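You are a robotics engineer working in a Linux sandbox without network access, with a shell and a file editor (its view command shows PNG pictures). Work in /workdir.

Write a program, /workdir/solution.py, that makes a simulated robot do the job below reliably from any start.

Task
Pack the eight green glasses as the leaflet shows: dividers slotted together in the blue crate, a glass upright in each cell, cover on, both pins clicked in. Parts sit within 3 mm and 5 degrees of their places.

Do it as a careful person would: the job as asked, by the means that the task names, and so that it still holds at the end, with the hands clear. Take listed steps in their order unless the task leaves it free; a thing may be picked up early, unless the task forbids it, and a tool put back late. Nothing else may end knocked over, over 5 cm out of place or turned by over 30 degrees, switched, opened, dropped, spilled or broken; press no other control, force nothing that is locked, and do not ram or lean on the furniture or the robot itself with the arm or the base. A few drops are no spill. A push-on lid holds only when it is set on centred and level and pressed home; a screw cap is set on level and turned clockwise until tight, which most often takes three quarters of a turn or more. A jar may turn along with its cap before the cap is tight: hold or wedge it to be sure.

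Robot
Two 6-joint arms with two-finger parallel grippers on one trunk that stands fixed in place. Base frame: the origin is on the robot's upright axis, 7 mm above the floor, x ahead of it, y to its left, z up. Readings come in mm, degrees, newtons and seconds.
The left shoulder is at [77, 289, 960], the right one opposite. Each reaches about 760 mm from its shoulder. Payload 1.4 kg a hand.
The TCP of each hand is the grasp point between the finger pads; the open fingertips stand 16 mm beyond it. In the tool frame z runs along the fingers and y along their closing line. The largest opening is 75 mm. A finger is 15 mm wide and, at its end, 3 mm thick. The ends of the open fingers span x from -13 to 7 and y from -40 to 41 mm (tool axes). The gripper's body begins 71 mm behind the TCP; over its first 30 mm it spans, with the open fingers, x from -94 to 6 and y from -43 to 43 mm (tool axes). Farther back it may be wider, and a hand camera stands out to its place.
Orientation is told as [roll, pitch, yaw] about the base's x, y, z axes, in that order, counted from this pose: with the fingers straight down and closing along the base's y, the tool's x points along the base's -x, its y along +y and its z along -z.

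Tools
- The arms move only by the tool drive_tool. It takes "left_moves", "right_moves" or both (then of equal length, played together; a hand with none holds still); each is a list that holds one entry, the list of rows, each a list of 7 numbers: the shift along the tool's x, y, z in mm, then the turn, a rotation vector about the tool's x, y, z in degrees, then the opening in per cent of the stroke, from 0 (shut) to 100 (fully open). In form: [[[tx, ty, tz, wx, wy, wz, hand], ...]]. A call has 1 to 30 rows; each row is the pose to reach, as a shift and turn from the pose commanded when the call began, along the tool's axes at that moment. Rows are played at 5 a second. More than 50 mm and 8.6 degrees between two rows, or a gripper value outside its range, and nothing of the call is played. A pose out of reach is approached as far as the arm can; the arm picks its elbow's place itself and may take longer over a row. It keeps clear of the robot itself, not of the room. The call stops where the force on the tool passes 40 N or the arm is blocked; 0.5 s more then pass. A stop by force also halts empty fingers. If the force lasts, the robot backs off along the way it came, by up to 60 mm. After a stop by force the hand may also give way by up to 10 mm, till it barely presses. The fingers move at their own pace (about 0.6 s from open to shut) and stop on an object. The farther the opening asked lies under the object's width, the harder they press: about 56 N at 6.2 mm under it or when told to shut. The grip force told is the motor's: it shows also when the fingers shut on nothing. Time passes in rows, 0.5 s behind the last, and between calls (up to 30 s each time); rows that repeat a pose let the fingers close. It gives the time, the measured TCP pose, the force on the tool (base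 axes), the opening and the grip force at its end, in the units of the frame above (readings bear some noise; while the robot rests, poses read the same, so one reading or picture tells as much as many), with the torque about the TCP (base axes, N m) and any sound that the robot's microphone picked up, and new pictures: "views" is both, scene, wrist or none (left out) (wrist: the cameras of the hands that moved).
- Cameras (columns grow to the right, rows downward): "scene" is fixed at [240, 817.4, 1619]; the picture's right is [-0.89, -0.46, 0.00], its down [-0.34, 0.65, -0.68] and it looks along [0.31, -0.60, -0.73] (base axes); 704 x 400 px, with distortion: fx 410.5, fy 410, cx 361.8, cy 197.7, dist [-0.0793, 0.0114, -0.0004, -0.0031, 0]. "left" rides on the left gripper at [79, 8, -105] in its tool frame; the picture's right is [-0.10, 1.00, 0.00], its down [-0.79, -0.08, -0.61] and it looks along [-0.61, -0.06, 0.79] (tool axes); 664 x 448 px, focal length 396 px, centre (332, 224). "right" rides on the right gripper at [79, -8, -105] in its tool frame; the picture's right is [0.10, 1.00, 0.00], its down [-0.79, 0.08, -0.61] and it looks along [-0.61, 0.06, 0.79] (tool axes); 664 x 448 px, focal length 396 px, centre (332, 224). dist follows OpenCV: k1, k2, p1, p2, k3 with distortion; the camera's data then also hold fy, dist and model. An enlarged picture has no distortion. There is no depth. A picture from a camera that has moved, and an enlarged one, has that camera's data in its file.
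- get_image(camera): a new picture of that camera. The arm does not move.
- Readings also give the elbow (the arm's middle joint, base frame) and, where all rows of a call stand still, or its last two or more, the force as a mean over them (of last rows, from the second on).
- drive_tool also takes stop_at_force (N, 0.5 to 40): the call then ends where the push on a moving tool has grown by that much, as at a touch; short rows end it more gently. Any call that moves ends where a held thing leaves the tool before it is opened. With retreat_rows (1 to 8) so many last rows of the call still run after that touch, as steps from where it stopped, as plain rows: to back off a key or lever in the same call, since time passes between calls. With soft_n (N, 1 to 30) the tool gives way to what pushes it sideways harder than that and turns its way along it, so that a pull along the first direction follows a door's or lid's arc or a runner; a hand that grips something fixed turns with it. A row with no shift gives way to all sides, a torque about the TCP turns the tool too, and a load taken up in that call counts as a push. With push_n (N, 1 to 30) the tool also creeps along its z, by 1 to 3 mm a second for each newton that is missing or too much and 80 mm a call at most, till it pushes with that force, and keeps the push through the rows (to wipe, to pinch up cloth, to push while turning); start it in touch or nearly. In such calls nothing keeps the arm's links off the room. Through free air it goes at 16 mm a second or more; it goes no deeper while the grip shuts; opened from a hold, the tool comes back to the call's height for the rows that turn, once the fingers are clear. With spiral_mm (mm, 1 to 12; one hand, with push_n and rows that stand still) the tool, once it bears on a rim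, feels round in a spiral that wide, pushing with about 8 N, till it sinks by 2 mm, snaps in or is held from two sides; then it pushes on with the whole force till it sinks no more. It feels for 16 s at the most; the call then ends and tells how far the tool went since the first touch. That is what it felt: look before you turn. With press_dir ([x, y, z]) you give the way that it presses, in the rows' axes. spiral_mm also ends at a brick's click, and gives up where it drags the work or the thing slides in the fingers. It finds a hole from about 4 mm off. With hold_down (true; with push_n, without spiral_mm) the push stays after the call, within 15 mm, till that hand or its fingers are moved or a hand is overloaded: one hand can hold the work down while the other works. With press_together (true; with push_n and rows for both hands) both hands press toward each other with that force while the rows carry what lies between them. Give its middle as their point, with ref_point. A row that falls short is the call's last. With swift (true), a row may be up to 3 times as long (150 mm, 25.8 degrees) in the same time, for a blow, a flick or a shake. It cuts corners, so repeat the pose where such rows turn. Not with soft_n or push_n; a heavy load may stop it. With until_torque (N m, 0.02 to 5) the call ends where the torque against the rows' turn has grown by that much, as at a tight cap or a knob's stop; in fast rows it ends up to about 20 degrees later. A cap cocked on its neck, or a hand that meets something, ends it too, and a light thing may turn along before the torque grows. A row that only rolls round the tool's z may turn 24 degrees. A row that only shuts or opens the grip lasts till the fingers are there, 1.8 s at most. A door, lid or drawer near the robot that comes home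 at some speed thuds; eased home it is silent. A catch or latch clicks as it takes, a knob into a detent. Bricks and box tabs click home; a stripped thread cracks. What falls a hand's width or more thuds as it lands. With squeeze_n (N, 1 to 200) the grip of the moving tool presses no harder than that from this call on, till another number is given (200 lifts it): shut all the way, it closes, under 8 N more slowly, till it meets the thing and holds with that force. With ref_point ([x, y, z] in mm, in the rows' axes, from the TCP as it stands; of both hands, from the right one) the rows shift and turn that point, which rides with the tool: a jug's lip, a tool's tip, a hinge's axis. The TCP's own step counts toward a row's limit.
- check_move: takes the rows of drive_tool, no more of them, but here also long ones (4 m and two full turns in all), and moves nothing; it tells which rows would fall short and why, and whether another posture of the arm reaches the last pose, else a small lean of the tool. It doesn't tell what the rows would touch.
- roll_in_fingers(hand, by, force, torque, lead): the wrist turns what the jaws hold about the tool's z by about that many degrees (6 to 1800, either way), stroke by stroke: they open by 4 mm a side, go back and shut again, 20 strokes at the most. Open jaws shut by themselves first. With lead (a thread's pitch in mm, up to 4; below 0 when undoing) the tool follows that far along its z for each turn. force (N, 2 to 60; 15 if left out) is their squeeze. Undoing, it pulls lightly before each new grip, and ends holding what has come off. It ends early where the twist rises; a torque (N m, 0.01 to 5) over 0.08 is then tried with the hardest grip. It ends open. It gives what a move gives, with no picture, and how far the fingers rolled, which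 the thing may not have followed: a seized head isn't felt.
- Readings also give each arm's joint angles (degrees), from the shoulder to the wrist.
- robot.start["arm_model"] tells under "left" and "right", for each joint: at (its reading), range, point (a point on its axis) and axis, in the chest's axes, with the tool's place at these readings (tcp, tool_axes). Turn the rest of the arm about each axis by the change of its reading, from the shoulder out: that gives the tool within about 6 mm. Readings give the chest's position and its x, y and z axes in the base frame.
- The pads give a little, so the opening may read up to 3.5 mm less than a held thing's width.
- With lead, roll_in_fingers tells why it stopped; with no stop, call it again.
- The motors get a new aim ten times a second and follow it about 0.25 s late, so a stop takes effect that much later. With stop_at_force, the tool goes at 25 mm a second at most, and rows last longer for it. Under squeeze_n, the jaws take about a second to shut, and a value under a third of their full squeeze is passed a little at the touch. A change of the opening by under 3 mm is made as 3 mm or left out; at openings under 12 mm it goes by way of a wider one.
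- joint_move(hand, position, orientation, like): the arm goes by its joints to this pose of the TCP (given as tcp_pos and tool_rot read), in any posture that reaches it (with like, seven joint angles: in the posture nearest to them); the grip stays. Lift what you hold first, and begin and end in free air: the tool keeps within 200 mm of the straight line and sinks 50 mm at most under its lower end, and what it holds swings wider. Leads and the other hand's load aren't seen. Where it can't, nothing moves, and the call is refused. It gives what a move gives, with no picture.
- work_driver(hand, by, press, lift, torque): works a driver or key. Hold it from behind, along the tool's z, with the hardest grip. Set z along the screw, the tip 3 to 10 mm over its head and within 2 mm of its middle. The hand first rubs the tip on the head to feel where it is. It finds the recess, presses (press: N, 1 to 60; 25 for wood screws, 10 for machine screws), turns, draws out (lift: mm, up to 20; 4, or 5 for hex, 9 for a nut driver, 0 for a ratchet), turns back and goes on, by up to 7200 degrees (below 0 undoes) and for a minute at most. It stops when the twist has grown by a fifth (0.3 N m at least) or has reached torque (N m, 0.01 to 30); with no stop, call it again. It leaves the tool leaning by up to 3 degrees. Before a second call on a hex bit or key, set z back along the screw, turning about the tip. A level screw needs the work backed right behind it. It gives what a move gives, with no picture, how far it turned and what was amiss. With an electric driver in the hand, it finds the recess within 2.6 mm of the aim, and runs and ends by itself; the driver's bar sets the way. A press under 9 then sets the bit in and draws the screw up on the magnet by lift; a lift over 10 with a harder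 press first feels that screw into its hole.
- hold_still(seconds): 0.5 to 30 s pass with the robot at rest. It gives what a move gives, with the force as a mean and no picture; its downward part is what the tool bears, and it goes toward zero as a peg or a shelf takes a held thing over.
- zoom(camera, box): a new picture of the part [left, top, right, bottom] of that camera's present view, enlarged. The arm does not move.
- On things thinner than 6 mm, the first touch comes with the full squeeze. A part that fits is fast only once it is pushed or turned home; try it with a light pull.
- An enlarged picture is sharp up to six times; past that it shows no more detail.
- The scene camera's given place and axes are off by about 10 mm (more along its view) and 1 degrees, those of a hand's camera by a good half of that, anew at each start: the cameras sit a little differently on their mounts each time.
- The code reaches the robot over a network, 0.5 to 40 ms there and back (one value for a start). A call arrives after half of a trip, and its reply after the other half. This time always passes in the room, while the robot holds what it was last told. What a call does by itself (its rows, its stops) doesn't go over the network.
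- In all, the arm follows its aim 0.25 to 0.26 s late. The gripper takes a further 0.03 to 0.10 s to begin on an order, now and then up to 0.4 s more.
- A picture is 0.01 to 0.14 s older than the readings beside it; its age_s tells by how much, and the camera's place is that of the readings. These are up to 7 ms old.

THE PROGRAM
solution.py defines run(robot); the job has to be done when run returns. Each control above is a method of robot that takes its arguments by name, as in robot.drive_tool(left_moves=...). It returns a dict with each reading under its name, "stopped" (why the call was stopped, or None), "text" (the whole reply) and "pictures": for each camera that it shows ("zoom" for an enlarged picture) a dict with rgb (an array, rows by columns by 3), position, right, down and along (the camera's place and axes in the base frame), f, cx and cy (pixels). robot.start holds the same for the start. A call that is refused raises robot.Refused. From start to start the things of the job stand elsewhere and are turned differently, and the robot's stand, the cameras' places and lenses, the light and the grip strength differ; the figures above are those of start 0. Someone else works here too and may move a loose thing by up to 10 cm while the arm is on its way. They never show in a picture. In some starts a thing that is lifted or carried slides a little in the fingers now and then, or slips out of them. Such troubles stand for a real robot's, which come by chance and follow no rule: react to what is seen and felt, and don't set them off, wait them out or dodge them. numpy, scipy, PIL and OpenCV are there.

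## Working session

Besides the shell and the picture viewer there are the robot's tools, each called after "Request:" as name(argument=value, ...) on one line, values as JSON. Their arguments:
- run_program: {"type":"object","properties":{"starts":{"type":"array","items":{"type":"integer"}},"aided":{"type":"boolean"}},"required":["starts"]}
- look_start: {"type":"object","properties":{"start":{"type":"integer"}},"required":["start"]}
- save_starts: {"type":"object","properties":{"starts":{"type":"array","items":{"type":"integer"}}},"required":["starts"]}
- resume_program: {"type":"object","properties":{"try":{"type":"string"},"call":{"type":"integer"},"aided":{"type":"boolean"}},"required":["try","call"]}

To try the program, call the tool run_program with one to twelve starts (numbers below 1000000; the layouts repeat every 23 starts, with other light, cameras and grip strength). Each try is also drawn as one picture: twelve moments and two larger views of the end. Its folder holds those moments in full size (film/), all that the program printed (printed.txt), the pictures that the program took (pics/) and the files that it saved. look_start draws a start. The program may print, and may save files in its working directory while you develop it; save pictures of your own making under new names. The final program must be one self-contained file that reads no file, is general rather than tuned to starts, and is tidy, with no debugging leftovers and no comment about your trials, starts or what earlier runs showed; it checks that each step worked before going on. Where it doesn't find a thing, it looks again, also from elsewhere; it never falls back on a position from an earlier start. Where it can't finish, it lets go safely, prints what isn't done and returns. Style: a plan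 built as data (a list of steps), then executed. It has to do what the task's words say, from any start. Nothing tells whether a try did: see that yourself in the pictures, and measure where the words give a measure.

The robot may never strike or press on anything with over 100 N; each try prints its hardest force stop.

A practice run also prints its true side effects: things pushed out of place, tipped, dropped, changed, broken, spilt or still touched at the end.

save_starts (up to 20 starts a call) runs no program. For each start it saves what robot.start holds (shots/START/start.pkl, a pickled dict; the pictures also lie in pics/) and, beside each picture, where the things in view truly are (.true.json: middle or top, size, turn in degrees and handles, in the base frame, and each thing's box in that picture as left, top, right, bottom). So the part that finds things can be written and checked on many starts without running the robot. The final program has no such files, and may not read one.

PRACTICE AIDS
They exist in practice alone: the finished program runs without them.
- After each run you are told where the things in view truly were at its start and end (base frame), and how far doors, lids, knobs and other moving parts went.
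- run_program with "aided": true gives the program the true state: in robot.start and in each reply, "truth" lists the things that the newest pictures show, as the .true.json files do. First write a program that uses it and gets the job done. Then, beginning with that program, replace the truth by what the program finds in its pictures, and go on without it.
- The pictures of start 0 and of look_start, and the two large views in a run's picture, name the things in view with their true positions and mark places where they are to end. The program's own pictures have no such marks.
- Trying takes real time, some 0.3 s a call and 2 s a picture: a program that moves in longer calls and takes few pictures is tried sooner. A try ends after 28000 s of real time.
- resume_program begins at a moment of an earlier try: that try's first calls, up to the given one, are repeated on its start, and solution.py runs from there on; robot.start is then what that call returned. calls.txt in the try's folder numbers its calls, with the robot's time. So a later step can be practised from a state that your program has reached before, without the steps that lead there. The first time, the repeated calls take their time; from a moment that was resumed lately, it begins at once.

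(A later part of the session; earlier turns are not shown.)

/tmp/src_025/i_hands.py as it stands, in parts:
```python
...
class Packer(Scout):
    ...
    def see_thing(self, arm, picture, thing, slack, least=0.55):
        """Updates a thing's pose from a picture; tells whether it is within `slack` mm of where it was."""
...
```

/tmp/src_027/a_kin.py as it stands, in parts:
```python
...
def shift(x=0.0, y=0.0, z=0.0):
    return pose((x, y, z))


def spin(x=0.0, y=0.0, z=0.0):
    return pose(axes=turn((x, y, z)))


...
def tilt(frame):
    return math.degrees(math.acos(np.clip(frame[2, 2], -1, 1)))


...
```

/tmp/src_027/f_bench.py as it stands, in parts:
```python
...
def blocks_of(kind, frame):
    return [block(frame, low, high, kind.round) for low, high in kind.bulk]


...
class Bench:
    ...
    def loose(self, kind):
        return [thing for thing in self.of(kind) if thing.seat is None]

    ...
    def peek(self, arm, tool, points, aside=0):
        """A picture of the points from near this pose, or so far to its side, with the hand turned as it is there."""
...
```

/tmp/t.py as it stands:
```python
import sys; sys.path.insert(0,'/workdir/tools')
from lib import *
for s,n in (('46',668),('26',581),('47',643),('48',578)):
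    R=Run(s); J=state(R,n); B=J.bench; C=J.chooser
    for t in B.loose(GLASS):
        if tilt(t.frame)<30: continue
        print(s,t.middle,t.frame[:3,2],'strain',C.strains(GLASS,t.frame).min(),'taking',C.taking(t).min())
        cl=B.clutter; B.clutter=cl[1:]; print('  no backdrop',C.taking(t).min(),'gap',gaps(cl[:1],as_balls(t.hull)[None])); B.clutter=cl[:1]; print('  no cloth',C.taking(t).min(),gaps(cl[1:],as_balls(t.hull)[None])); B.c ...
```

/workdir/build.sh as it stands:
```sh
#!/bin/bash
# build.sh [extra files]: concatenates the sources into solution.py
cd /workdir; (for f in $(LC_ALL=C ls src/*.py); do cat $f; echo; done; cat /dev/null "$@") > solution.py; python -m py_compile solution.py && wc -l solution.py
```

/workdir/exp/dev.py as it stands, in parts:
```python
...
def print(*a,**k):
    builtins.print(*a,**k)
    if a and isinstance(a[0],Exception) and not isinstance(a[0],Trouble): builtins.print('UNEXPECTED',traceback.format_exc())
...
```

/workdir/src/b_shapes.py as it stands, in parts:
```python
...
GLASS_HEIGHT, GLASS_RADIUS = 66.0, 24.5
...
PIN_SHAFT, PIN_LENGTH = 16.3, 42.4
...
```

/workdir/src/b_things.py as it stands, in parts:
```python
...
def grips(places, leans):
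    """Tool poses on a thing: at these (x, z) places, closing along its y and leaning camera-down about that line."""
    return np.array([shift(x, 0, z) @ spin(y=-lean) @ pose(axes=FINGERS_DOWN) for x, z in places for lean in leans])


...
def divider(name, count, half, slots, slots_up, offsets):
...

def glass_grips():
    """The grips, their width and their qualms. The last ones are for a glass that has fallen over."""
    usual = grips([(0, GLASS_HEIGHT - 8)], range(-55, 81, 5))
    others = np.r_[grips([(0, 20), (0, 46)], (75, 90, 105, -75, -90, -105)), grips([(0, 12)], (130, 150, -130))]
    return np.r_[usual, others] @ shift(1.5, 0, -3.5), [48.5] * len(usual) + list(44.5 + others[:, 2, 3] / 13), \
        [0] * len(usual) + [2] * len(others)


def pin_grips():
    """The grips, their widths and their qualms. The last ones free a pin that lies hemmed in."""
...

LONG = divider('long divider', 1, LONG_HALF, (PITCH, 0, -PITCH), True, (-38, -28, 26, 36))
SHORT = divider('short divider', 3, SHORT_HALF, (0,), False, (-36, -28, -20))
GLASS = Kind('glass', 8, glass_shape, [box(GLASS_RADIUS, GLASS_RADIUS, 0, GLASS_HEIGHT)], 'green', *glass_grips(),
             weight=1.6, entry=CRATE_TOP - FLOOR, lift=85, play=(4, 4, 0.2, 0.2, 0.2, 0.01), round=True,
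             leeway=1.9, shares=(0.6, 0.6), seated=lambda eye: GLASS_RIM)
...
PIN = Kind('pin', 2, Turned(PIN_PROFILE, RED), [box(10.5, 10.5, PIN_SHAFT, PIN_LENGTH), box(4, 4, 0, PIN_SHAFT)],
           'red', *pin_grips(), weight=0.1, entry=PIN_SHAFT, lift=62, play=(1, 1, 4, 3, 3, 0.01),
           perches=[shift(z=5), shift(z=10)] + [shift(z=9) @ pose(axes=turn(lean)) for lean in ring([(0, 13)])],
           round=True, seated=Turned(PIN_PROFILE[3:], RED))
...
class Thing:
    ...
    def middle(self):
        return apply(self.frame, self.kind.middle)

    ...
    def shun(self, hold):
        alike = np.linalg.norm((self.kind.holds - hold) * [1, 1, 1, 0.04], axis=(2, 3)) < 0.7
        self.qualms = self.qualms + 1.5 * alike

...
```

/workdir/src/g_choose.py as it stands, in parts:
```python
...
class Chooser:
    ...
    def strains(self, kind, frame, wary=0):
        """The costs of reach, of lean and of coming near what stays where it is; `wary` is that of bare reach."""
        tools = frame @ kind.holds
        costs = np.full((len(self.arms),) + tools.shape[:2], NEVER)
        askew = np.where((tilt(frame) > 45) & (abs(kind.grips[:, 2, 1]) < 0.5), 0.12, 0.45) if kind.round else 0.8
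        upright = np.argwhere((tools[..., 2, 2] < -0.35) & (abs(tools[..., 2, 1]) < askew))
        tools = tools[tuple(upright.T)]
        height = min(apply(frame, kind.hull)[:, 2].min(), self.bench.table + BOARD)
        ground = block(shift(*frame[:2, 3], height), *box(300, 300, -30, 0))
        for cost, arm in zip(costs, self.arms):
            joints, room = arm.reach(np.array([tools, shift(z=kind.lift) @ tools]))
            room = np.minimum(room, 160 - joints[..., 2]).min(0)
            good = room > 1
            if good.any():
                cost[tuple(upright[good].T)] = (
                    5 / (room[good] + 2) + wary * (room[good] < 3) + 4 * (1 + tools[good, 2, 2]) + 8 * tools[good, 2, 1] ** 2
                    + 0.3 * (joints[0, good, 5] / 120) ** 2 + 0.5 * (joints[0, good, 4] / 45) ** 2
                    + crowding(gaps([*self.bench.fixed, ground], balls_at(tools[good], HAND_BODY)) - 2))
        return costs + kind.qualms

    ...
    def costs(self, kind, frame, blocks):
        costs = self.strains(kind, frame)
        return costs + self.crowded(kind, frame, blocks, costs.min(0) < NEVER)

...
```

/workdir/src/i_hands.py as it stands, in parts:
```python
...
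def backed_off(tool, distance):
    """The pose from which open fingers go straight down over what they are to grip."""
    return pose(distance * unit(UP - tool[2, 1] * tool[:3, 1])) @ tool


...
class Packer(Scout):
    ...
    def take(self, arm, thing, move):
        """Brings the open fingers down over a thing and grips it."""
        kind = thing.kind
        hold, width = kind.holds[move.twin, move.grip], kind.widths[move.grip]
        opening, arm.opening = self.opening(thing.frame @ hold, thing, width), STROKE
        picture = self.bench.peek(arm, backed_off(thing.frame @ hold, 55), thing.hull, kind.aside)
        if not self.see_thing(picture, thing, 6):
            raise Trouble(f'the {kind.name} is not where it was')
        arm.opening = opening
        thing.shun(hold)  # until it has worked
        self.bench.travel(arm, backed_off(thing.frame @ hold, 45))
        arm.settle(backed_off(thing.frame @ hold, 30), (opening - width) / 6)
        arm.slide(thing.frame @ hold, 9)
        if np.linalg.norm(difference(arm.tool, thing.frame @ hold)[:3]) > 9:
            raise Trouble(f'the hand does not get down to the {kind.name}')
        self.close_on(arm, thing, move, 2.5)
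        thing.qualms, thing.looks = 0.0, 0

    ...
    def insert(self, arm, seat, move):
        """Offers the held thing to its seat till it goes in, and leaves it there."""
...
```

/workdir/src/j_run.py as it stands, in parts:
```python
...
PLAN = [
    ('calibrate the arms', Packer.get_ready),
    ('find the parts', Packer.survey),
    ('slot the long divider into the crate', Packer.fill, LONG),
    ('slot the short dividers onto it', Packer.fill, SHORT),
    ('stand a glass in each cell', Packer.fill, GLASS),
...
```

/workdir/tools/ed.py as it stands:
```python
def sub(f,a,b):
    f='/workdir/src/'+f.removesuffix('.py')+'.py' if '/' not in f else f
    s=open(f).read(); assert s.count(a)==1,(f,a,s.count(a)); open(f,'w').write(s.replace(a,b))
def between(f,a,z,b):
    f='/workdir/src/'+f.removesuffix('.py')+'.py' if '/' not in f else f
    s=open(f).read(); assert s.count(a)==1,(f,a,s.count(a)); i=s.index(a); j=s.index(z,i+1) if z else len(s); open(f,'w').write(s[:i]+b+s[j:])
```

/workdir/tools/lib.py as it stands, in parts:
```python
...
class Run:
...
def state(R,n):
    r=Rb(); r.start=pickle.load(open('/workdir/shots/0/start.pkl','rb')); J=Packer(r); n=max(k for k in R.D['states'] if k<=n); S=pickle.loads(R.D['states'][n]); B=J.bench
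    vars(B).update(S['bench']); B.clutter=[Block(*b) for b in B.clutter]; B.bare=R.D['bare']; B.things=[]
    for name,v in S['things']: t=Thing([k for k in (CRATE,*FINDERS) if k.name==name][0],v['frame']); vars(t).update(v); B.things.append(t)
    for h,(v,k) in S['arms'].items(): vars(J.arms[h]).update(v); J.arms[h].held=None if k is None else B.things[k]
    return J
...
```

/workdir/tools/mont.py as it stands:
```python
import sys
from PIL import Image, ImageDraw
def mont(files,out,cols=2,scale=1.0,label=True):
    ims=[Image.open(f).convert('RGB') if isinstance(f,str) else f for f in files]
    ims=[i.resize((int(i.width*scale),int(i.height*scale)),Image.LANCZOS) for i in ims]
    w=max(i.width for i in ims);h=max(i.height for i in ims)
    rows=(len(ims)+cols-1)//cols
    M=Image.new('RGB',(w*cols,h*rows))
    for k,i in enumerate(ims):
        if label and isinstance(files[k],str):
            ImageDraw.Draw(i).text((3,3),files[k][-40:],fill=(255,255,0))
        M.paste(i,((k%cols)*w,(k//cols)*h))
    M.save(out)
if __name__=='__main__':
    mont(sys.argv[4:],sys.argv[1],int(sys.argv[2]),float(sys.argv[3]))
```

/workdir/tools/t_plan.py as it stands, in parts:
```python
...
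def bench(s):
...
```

View /workdir/view/a.png

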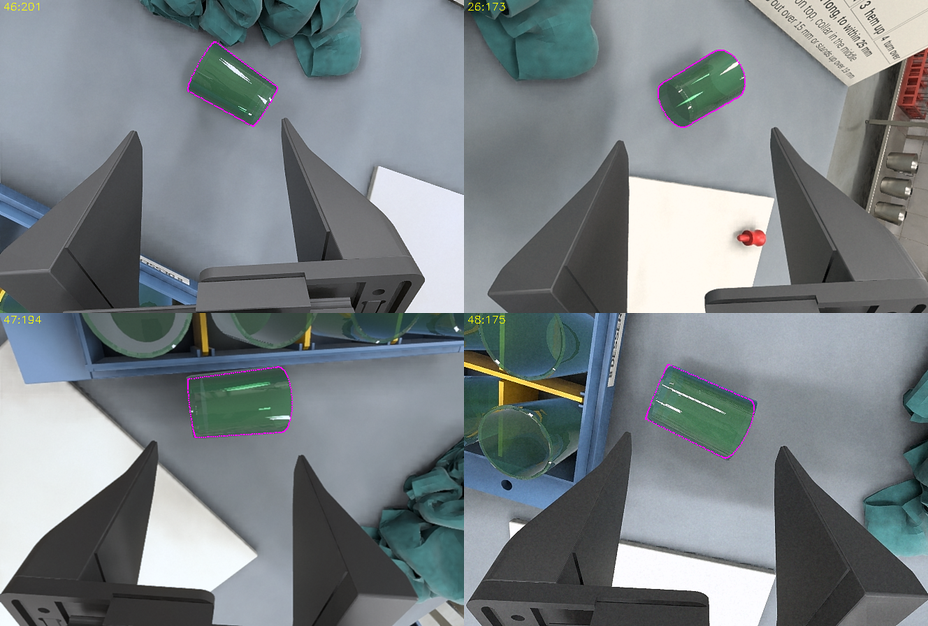

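```bash
cd /workdir && cat > /tmp/e.py <<'EOF'
import sys; sys.path.insert(0,'tools')
from ed import *
between('src/b_things.py','def glass_grips():','LONG = divider(','''def round_grips(depth, *groups):
    """Grips, widths and qualms from groups of them; the fingertips reach `depth` beyond the thing's axis."""
    rows = ((tool @ shift(1.3, 0, depth - 16), *rest) for tools, *rest in groups for tool in tools)
    return map(np.array, zip(*rows))


def endwise(length, off_axis):
    return [shift(z=length / 2) @ spin(x=way) @ shift(z=-off_axis) for way in (90, -90)], length


ACROSS = (75, 90, 105, -75, -90, -105)
GLASS_GRIPS = round_grips(
    12.5, (grips([(0, GLASS_HEIGHT - 8)], range(-55, 81, 5)), 48.5, 0),
    # for a glass that has fallen over:
    (grips([(0, 20)], ACROSS), 46, 2), (grips([(0, 46)], ACROSS), 48, 2),
    (grips([(0, 12)], (130, 150, -130)), 45.4, 2), (*endwise(GLASS_HEIGHT, 16), 3))
PIN_GRIPS = round_grips(
    6.5, (grips([(0, 29)], (15, 30, 40, 46, 50, 55, 60, 125, -125, *ACROSS)), 21, 0),
    (grips([(0, 39)], (-56, -62, -68)), 21, 0), (grips([(0, 39)], (-45, -50)), 21, 0.5),
    (grips([(0, 29)], (0, -15)), 21, 0.8),  # the head hides the tip from the camera
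    # for a pin that lies hemmed in:
    (grips([(0, 19), (0, 39)], ACROSS), 20.5, 1.5), (grips([(0, 7)], ACROSS[3:]), 7.9, 2), (*endwise(PIN_LENGTH, 0), 2))

''')
sub('src/b_things.py','*glass_grips()','*GLASS_GRIPS')
sub('src/b_things.py','*pin_grips()','*PIN_GRIPS')
sub('src/i_hands.py',"        if not self.see_thing(picture, thing, 6):\n","        if not self.see_thing(picture, thing, *((6, 0.55) if thing.looks < 2 else (3, 0.3))):\n")
sub('src/g_choose.py',"        askew = np.where((tilt(frame) > 45) & (abs(kind.grips[:, 2, 1]) < 0.5), 0.12, 0.45) if kind.round else 0.8\n",
"        rolls = (tilt(frame) > 45) & (abs(kind.grips[:, 2, 1]) < 0.5)\n        askew = np.where(rolls, 0.12 if kind is PIN else 0.3, 0.45) if kind.round else 0.8\n")
EOF
python3 /tmp/e.py; python3 /tmp/t.py; cat exp/e30.py; grep -n "GLASS_HEIGHT =\|GLASS_HEIGHT,.*=" src/*.py | head -3
```

```text
46 [650.83  37.55 760.63] [ 0.03  1.   -0.01] strain 4.690944945853357 taking 100.0
  no backdrop 100.0 gap [81.89]
  no cloth 100.0 [-5.52]
  none 100.0 (np.int64(0), np.int64(0), np.int64(0))
26 [ 680.71 -203.47  755.84] [ 0.74 -0.67  0.03] strain 4.833377023445801 taking 4.833377023445809
  no backdrop 3.9831160625288478 gap [-21.]
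  no cloth 4.833377023445809 [59.33]
  none 3.9831160625288478 (np.int64(1), np.int64(19), np.int64(40))
47 [ 465.89 -241.78  755.99] [ 0.67  0.74 -0.  ] strain 0.427241497576956 taking 3.2203221414163976
  no backdrop 3.2203221414163976 gap [200.]
  no cloth 3.2203221414163976 [200.]
  none 3.2203221414163976 (np.int64(1), np.int64(27), np.int64(43))
48 [ 766.69 -268.01  767.47] [1.   0.05 0.01] strain 100.0 taking 100.0
  no backdrop 100.0 gap [-46.99]
  no cloth 100.0 [200.]
  none 100.0 (np.int64(0), np.int64(0), np.int64(0))

RESUME=[('027_start26',603),('027_start29',587),('027_start37',663),('027_start39',835),('027_start18',764),('027_start13',643)]
del PLAN[2:6]
def fresh(J):
    for t in J.bench.things: t.qualms=0.
    return True
PLAN.insert(2,('first',fresh))
src/b_shapes.py:195:GLASS_HEIGHT, GLASS_RADIUS = 66.0, 24.5Traceback (most recent call last):
  File "/tmp/t.py", line 7, in <module>
    print(s,t.middle,t.frame[:3,2],'strain',C.strains(GLASS,t.frame).min(),'taking',C.taking(t).min())
                                                                                    ~~~~~~~~^^^
  File "/workdir/src/g_choose.py", line 60, in taking
    return self.costs(thing.kind, thing.frame, self.bench.blocks([thing, *gone])) + thing.qualms
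           ~~~~~~~~~~~~~~~~~~~~~~~~~~~~~~~~~~~~~~~~~~~~~~~~~~~~~~~~~~~~~~~~~~~~~~~^~~~~~~~~~~~~~
ValueError: operands could not be broadcast together with shapes (2,36,45) (36,43) 
```

```bash
cd /workdir && cat > /tmp/t2.py <<'EOF'
import sys; sys.path.insert(0,'/workdir/tools')
from lib import *
R=Run('46'); J=state(R,668); B=J.bench; C=J.chooser
t=B.loose(GLASS)[0]
for o in B.things: print(o.kind.name,o.middle.round(),round(tilt(o.frame)),o.seat is None,C.costs(GLASS,t.frame,blocks_of(o.kind,o.frame)).min().round(1))
S=C.strains(GLASS,t.frame); print(np.argwhere(S<100),B.table)
EOF
python3 /tmp/t2.py
```

```text
crate [418.  43. 760.] 0 True 100.0
long divider [418.  43. 761.] 0 False 4.7
short divider [419. 107. 761.] 0 False 4.7
short divider [418.  43. 761.] 0 False 100.0
short divider [417. -21. 761.] 0 False 4.7
cover [486. 339. 778.] 0 True 4.7
glass [387. -53. 774.] 0 False 4.7
glass [389.  75. 774.] 0 False 4.7
glass [448.  10. 774.] 0 False 100.0
glass [390. 139. 774.] 0 False 4.7
glass [388.  11. 774.] 0 False 4.7
glass [447. -54. 774.] 0 False 4.7
pin [ 565. -347.  750.] 87 True 4.7
pin [ 493. -341.  751.] 87 True 4.7
pin holder [ 494. -369.  753.] 0 True 4.7
glass [651.  38. 761.] 91 True 6.2
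glass [449.  74. 774.] 0 False 100.0
[[ 0 22 43]] 736.1205354835831
```

```bash
cd /workdir && grep -h "CARRY" runs/039_start26/out.txt | tail -6 | head -2; grep -h CARRY runs/039_start47/out.txt | tail -6 | head -2
```

```text
[573 778s p171] CARRY glass 1 call 573 cpu 44
[579 796s p172] CARRY glass 1 call 579 cpu 45
[638 966s p192] CARRY glass 1 call 638 cpu 72
[641 970s p193] CARRY glass 1 call 641 cpu 73
```

```bash
cd /workdir && cat > exp/e31.py <<'EOF'

RESUME=[('039_start26',573),('039_start29',579),('039_start47',638),('039_start50',615),('039_start53',650)]
del PLAN[5:7]; del PLAN[2:4]
def fresh(J):
    for t in J.bench.things: t.qualms=0.
    return True
PLAN.insert(2,('first',fresh))
EOF
./build.sh exp/dev.py exp/e31.py
```

```text
2429 solution.py
```

Request:
resume_program(try="039_start47", call=638, aided=true)

```text
start 47: the program ran to its end; ended at 1112 s after 113 calls; force stops 0; side effects: dessert glass was dropped, not set down; dessert glass was dropped, not set down; dessert glass was dropped, not set down; picture: runs/040_start47/film.png
truly, at the start (base frame, mm): blue glass crate middle [477.0, -85.0, 759.0], turned 0.0 degrees; long divider middle [543.0, 263.0, 764.0], turned -7.0 degrees; short divider middle [622.0, 296.0, 764.0], turned -7.0 degrees; short divider middle [473.0, 313.0, 764.0], turned -7.0 degrees; short divider middle [553.0, 346.0, 764.0], turned -7.0 degrees; green dessert glass middle [560.0, -362.0, 777.0], turned -97.0 degrees; green dessert glass middle [584.0, -269.0, 769.0], turned 145.0 degrees; green dessert glass middle [536.0, -539.0, 777.0], turned 131.0 degrees; green dessert glass middle [461.0, -257.0, 769.0], turned 115.0 degrees; green dessert glass middle [482.0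, -379.0, 777.0], turned -119.0 degrees; green dessert glass middle [451.0, -517.0, 777.0], turned -2.0 degrees; green dessert glass middle [401.0, -343.0, 777.0], turned -97.0 degrees; green dessert glass middle [392.0, -423.0, 777.0], turned -97.0 degrees; clear crate cover middle [517.0, 118.0, 777.0], turned 5.0 degrees; red locking pin middle [316.0, -344.0, 747.0], turned 169.0 degrees; red locking pin middle [276.0, -366.0, 746.0], turned 137.0 degrees
truly, at the end (base frame, mm): blue glass crate middle [420.0, -141.0, 759.0], turned 48.0 degrees; long divider middle [419.0, -141.0, 760.0], turned 48.0 degrees; short divider middle [420.0, -141.0, 760.0], turned -41.0 degrees; short divider middle [462.0, -93.0, 760.0], turned -41.0 degrees; short divider middle [377.0, -189.0, 760.0], turned -41.0 degrees; green dessert glass middle [461.0, -50.0, 773.0], turned -96.0 degrees; green dessert glass middle [418.0, -97.0, 773.0], turned 146.0 degrees; green dessert glass middle [464.0, -137.0, 773.0], turned 153.0 degrees; green dessert glass middle [333.0, -193.0, 773.0], turned 150.0 degrees; green dessert glass middle [379.0, -234.0, 773.0], turned -100.0 degrees; green dessert glass middle [506.0, -90.0, 773.0], turned 70.0 degrees; green dessert glass middle [421.0, -185.0, 773.0], turned -96.0 degrees; green dessert glass middle [375.0, -146.0, 773.0], turned 12.0 degrees; clear crate cover middle [517.0, 118.0, 777.0], turned 5.0 degrees; red locking pin middle [316.0, -344.0, 747.0], turned 169.0 degrees; red locking pin middle [276.0, -366.0, 746.0], turned 137.0 degrees
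```

Request:
resume_program(try="039_start26", call=573, aided=true)

```text
start 26: the program ran to its end; ended at 977 s after 126 calls; force stops 0; side effects: none; picture: runs/041_start26/film.png
truly, at the start (base frame, mm): blue glass crate middle [387.0, 21.0, 754.0], turned 82.0 degrees; long divider middle [383.0, 391.0, 759.0], turned 7.0 degrees; short divider middle [453.0, 442.0, 759.0], turned 7.0 degrees; short divider middle [304.0, 425.0, 759.0], turned 7.0 degrees; short divider middle [374.0, 475.0, 759.0], turned 7.0 degrees; green dessert glass middle [551.0, -202.0, 772.0], turned -85.0 degrees; green dessert glass middle [576.0, -270.0, 772.0], turned 175.0 degrees; green dessert glass middle [619.0, -353.0, 769.0], turned -62.0 degrees; green dessert glass middle [471.0, -209.0, 772.0], turned -85.0 degrees; green dessert glass middle [477.0, -288.0, 772.0], turned -85.0 degrees; green dessert glass middle [484.0, -368.0, 772.0], turned -85.0 degrees; green dessert glass middle [391.0, -215.0, 772.0], turned -85.0 degrees; green dessert glass middle [358.0, -302.0, 772.0], turned -29.0 degrees; clear crate cover middle [394.0, 296.0, 771.0], turned 7.0 degrees; red locking pin middle [550.0, -349.0, 749.0], turned 12.0 degrees; red locking pin middle [348.0, -406.0, 749.0], turned -136.0 degrees
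truly, at the end (base frame, mm): blue glass crate middle [387.0, 21.0, 754.0], turned 82.0 degrees; long divider middle [387.0, 21.0, 755.0], turned -98.0 degrees; short divider middle [387.0, 21.0, 755.0], turned -9.0 degrees; short divider middle [396.0, 85.0, 755.0], turned -9.0 degrees; short divider middle [378.0, -42.0, 755.0], turned -9.0 degrees; green dessert glass middle [431.0, 113.0, 768.0], turned 61.0 degrees; green dessert glass middle [372.0, 120.0, 768.0], turned 28.0 degrees; green dessert glass middle [421.0, 49.0, 768.0], turned -55.0 degrees; green dessert glass middle [412.0, -14.0, 768.0], turned -68.0 degrees; green dessert glass middle [362.0, 56.0, 768.0], turned -53.0 degrees; green dessert glass middle [352.0, -6.0, 768.0], turned -40.0 degrees; green dessert glass middle [343.0, -70.0, 768.0], turned -146.0 degrees; green dessert glass middle [402.0, -78.0, 768.0], turned -75.0 degrees; clear crate cover middle [394.0, 296.0, 771.0], turned 7.0 degrees; divider board middle [387.0, 362.0, 741.0], turned -83.0 degrees
```

Request:
resume_program(try="039_start50", call=615, aided=true)

```text
start 50: the program ran to its end; ended at 981 s after 44 calls; force stops 0; side effects: none; picture: runs/042_start50/film.png
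truly, at the start (base frame, mm): blue glass crate middle [397.0, 205.0, 770.0], turned 55.0 degrees; long divider middle [308.0, 545.0, 775.0], turned 14.0 degrees; short divider middle [370.0, 605.0, 775.0], turned 14.0 degrees; short divider middle [225.0, 568.0, 775.0], turned 14.0 degrees; short divider middle [287.0, 627.0, 775.0], turned 14.0 degrees; green dessert glass middle [562.0, -18.0, 789.0], turned -76.0 degrees; green dessert glass middle [582.0, -95.0, 789.0], turned -76.0 degrees; green dessert glass middle [632.0, -189.0, 789.0], turned 104.0 degrees; green dessert glass middle [482.0, 15.0, 786.0], turned -3.0 degrees; green dessert glass middle [504.0, -115.0, 789.0], turned -76.0 degrees; green dessert glass middle [524.0, -192.0, 789.0], turned -76.0 degrees; green dessert glass middle [327.0, -90.0, 785.0], turned -179.0 degrees; green dessert glass middle [385.0, -152.0, 789.0], turned -79.0 degrees; clear crate cover middle [332.0, 452.0, 788.0], turned 14.0 degrees; red locking pin middle [466.0, -207.0, 777.0], turned -76.0 degrees; red locking pin middle [405.0, -69.0, 765.0], turned 91.0 degrees
truly, at the end (base frame, mm): blue glass crate middle [397.0, 205.0, 770.0], turned 55.0 degrees; long divider middle [397.0, 205.0, 771.0], turned 55.0 degrees; short divider middle [434.0, 258.0, 771.0], turned -35.0 degrees; short divider middle [360.0, 153.0, 771.0], turned -35.0 degrees; green dessert glass middle [354.0, 196.0, 785.0], turned -117.0 degrees; green dessert glass middle [419.0, 59.0, 770.0], turned 43.0 degrees; green dessert glass middle [402.0, 161.0, 785.0], turned -173.0 degrees; green dessert glass middle [390.0, 249.0, 785.0], turned 176.0 degrees; green dessert glass middle [366.0, 109.0, 785.0], turned -93.0 degrees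; green dessert glass middle [318.0, 143.0, 785.0], turned -4.0 degrees; green dessert glass middle [428.0, 301.0, 785.0], turned -20.0 degrees; clear crate cover middle [332.0, 452.0, 788.0], turned 14.0 degrees; red locking pin middle [466.0, -207.0, 777.0], turned -76.0 degrees; red locking pin middle [405.0, -69.0, 765.0], turned 91.0 degrees; divider board middle [316.0, 516.0, 757.0], turned -76.0 degrees
```

Request:
resume_program(try="039_start53", call=650, aided=true)

```text
start 53: the program ran to its end; ended at 1086 s after 127 calls; force stops 0; side effects: none; picture: runs/043_start53/film.png
truly, at the start (base frame, mm): blue glass crate middle [469.0, 109.0, 772.0], turned 6.0 degrees; long divider middle [420.0, 432.0, 777.0], turned 5.0 degrees; short divider middle [491.0, 481.0, 777.0], turned 5.0 degrees; short divider middle [342.0, 467.0, 777.0], turned 5.0 degrees; short divider middle [413.0, 516.0, 777.0], turned 5.0 degrees; green dessert glass middle [569.0, -84.0, 782.0], turned 140.0 degrees; green dessert glass middle [595.0, -243.0, 790.0], turned -78.0 degrees; green dessert glass middle [650.0, -317.0, 790.0], turned 155.0 degrees; green dessert glass middle [451.0, -81.0, 782.0], turned 82.0 degrees; green dessert glass middle [524.0, -229.0, 790.0], turned 13.0 degrees; green dessert glass middle [508.0, -336.0, 790.0], turned 175.0 degrees; green dessert glass middle [422.0, -197.0, 790.0], turned -78.0 degrees; green dessert glass middle [439.0, -276.0, 790.0], turned -78.0 degrees; clear crate cover middle [429.0, 336.0, 789.0], turned 5.0 degrees; red locking pin middle [363.0, -235.0, 766.0], turned 115.0 degrees; red locking pin middle [444.0, -325.0, 766.0], turned 17.0 degrees
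truly, at the end (base frame, mm): blue glass crate middle [339.0, 73.0, 772.0], turned -92.0 degrees; long divider middle [338.0, 73.0, 773.0], turned -92.0 degrees; short divider middle [340.0, 137.0, 773.0], turned -2.0 degrees; short divider middle [337.0, 9.0, 773.0], turned -2.0 degrees; short divider middle [339.0, 73.0, 773.0], turned -2.0 degrees; green dessert glass middle [370.0, 104.0, 786.0], turned 154.0 degrees; green dessert glass middle [308.0, 107.0, 786.0], turned 53.0 degrees; green dessert glass middle [371.0, 168.0, 786.0], turned -162.0 degrees; green dessert glass middle [367.0, 39.0, 786.0], turned 83.0 degrees; green dessert glass middle [309.0, 41.0, 786.0], turned 139.0 degrees; green dessert glass middle [367.0, -24.0, 786.0], turned 29.0 degrees; green dessert glass middle [305.0, -22.0, 786.0], turned -180.0 degrees; green dessert glass middle [311.0, 170.0, 786.0], turned -33.0 degrees; clear crate cover middle [429.0, 336.0, 789.0], turned 5.0 degrees; red locking pin middle [361.0, -236.0, 766.0], turned -169.0 degrees; red locking pin middle [447.0, -335.0, 766.0], turned -78.0 degrees
```

```bash
cd /workdir && python3 tools/s.py 04 | cut -c1-700
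```

```text
26:  < resumed 039_start26 573> Rgl42 <c581p1 the glass is not where it was> Rgl45> Rgl34@@. Lgl15.@ [977s p32 cpu 12] 
47:  < resumed 039_start47 638> Rgl13 <c646p2 the glass is not between the fingers> Rgl2> Rgl35. Rgl5.@ [1112s p29 cpu 9] 
50:  < resumed 039_start50 615> Lgl15 <c619p1 the glass is not where it was> Lgl19 <c625p3 the glass is not where it was> Lgl16 Lgl16 <c641p8 the glass is not between the fingers> Lgl17 <c651p11 the glass is not between the fingers> Lgl19 <c657p13 Not done: stand a glass in each cell; take the hands away> [981s p13 cpu 26] {'the glass is not where it was': 4}
53:  < resumed 039_start53 650> Rgl41 <c655p1 the glass is not where it was> Rgl41> Lgl41 <c691p10 the hand does not get down to the glass> Lgl39@@. Lgl5.@ [1086s p35 cpu 15] 
```

```bash
cd /workdir && cat > /tmp/e.py <<'EOF'
import sys; sys.path.insert(0,'tools')
from ed import *
sub('src/i_hands.py',"        thing.shun(hold)  # until it has worked\n","")
sub('src/i_hands.py',"        picture = self.bench.peek(arm, backed_off(thing.frame @ hold, 55)","        thing.shun(hold)  # until it has worked\n        picture = self.bench.peek(arm, backed_off(thing.frame @ hold, 55)")
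EOF
python3 /tmp/e.py; ls runs/039_start51 runs/039_start51/film; ls runs/039_start51/pics | tail -4; cat runs/039_start51/printed.txt | head; df -h /workdir | tail -1; rm -rf /tmp/src_044; cp -r src /tmp/src_044; ./build.sh exp/dev.py
```

```text
runs/039_start51:
calls.txt
dev.pkl
film
film.png
out.txt
pics
printed.txt
solution.py

runs/039_start51/film:
00_0s.png
01_45s.png
02_84s.png
03_127s.png
04_203s.png
05_285s.png
06_406s.png
07_568s.png
08_781s.png
09_914s.png
10_1069s.png
11_1189s.png
916_right.json
916_right.png
918_right.json
918_right.png
/dev/vda        252G  8.9G   73G  11% /
2422 solution.py
```

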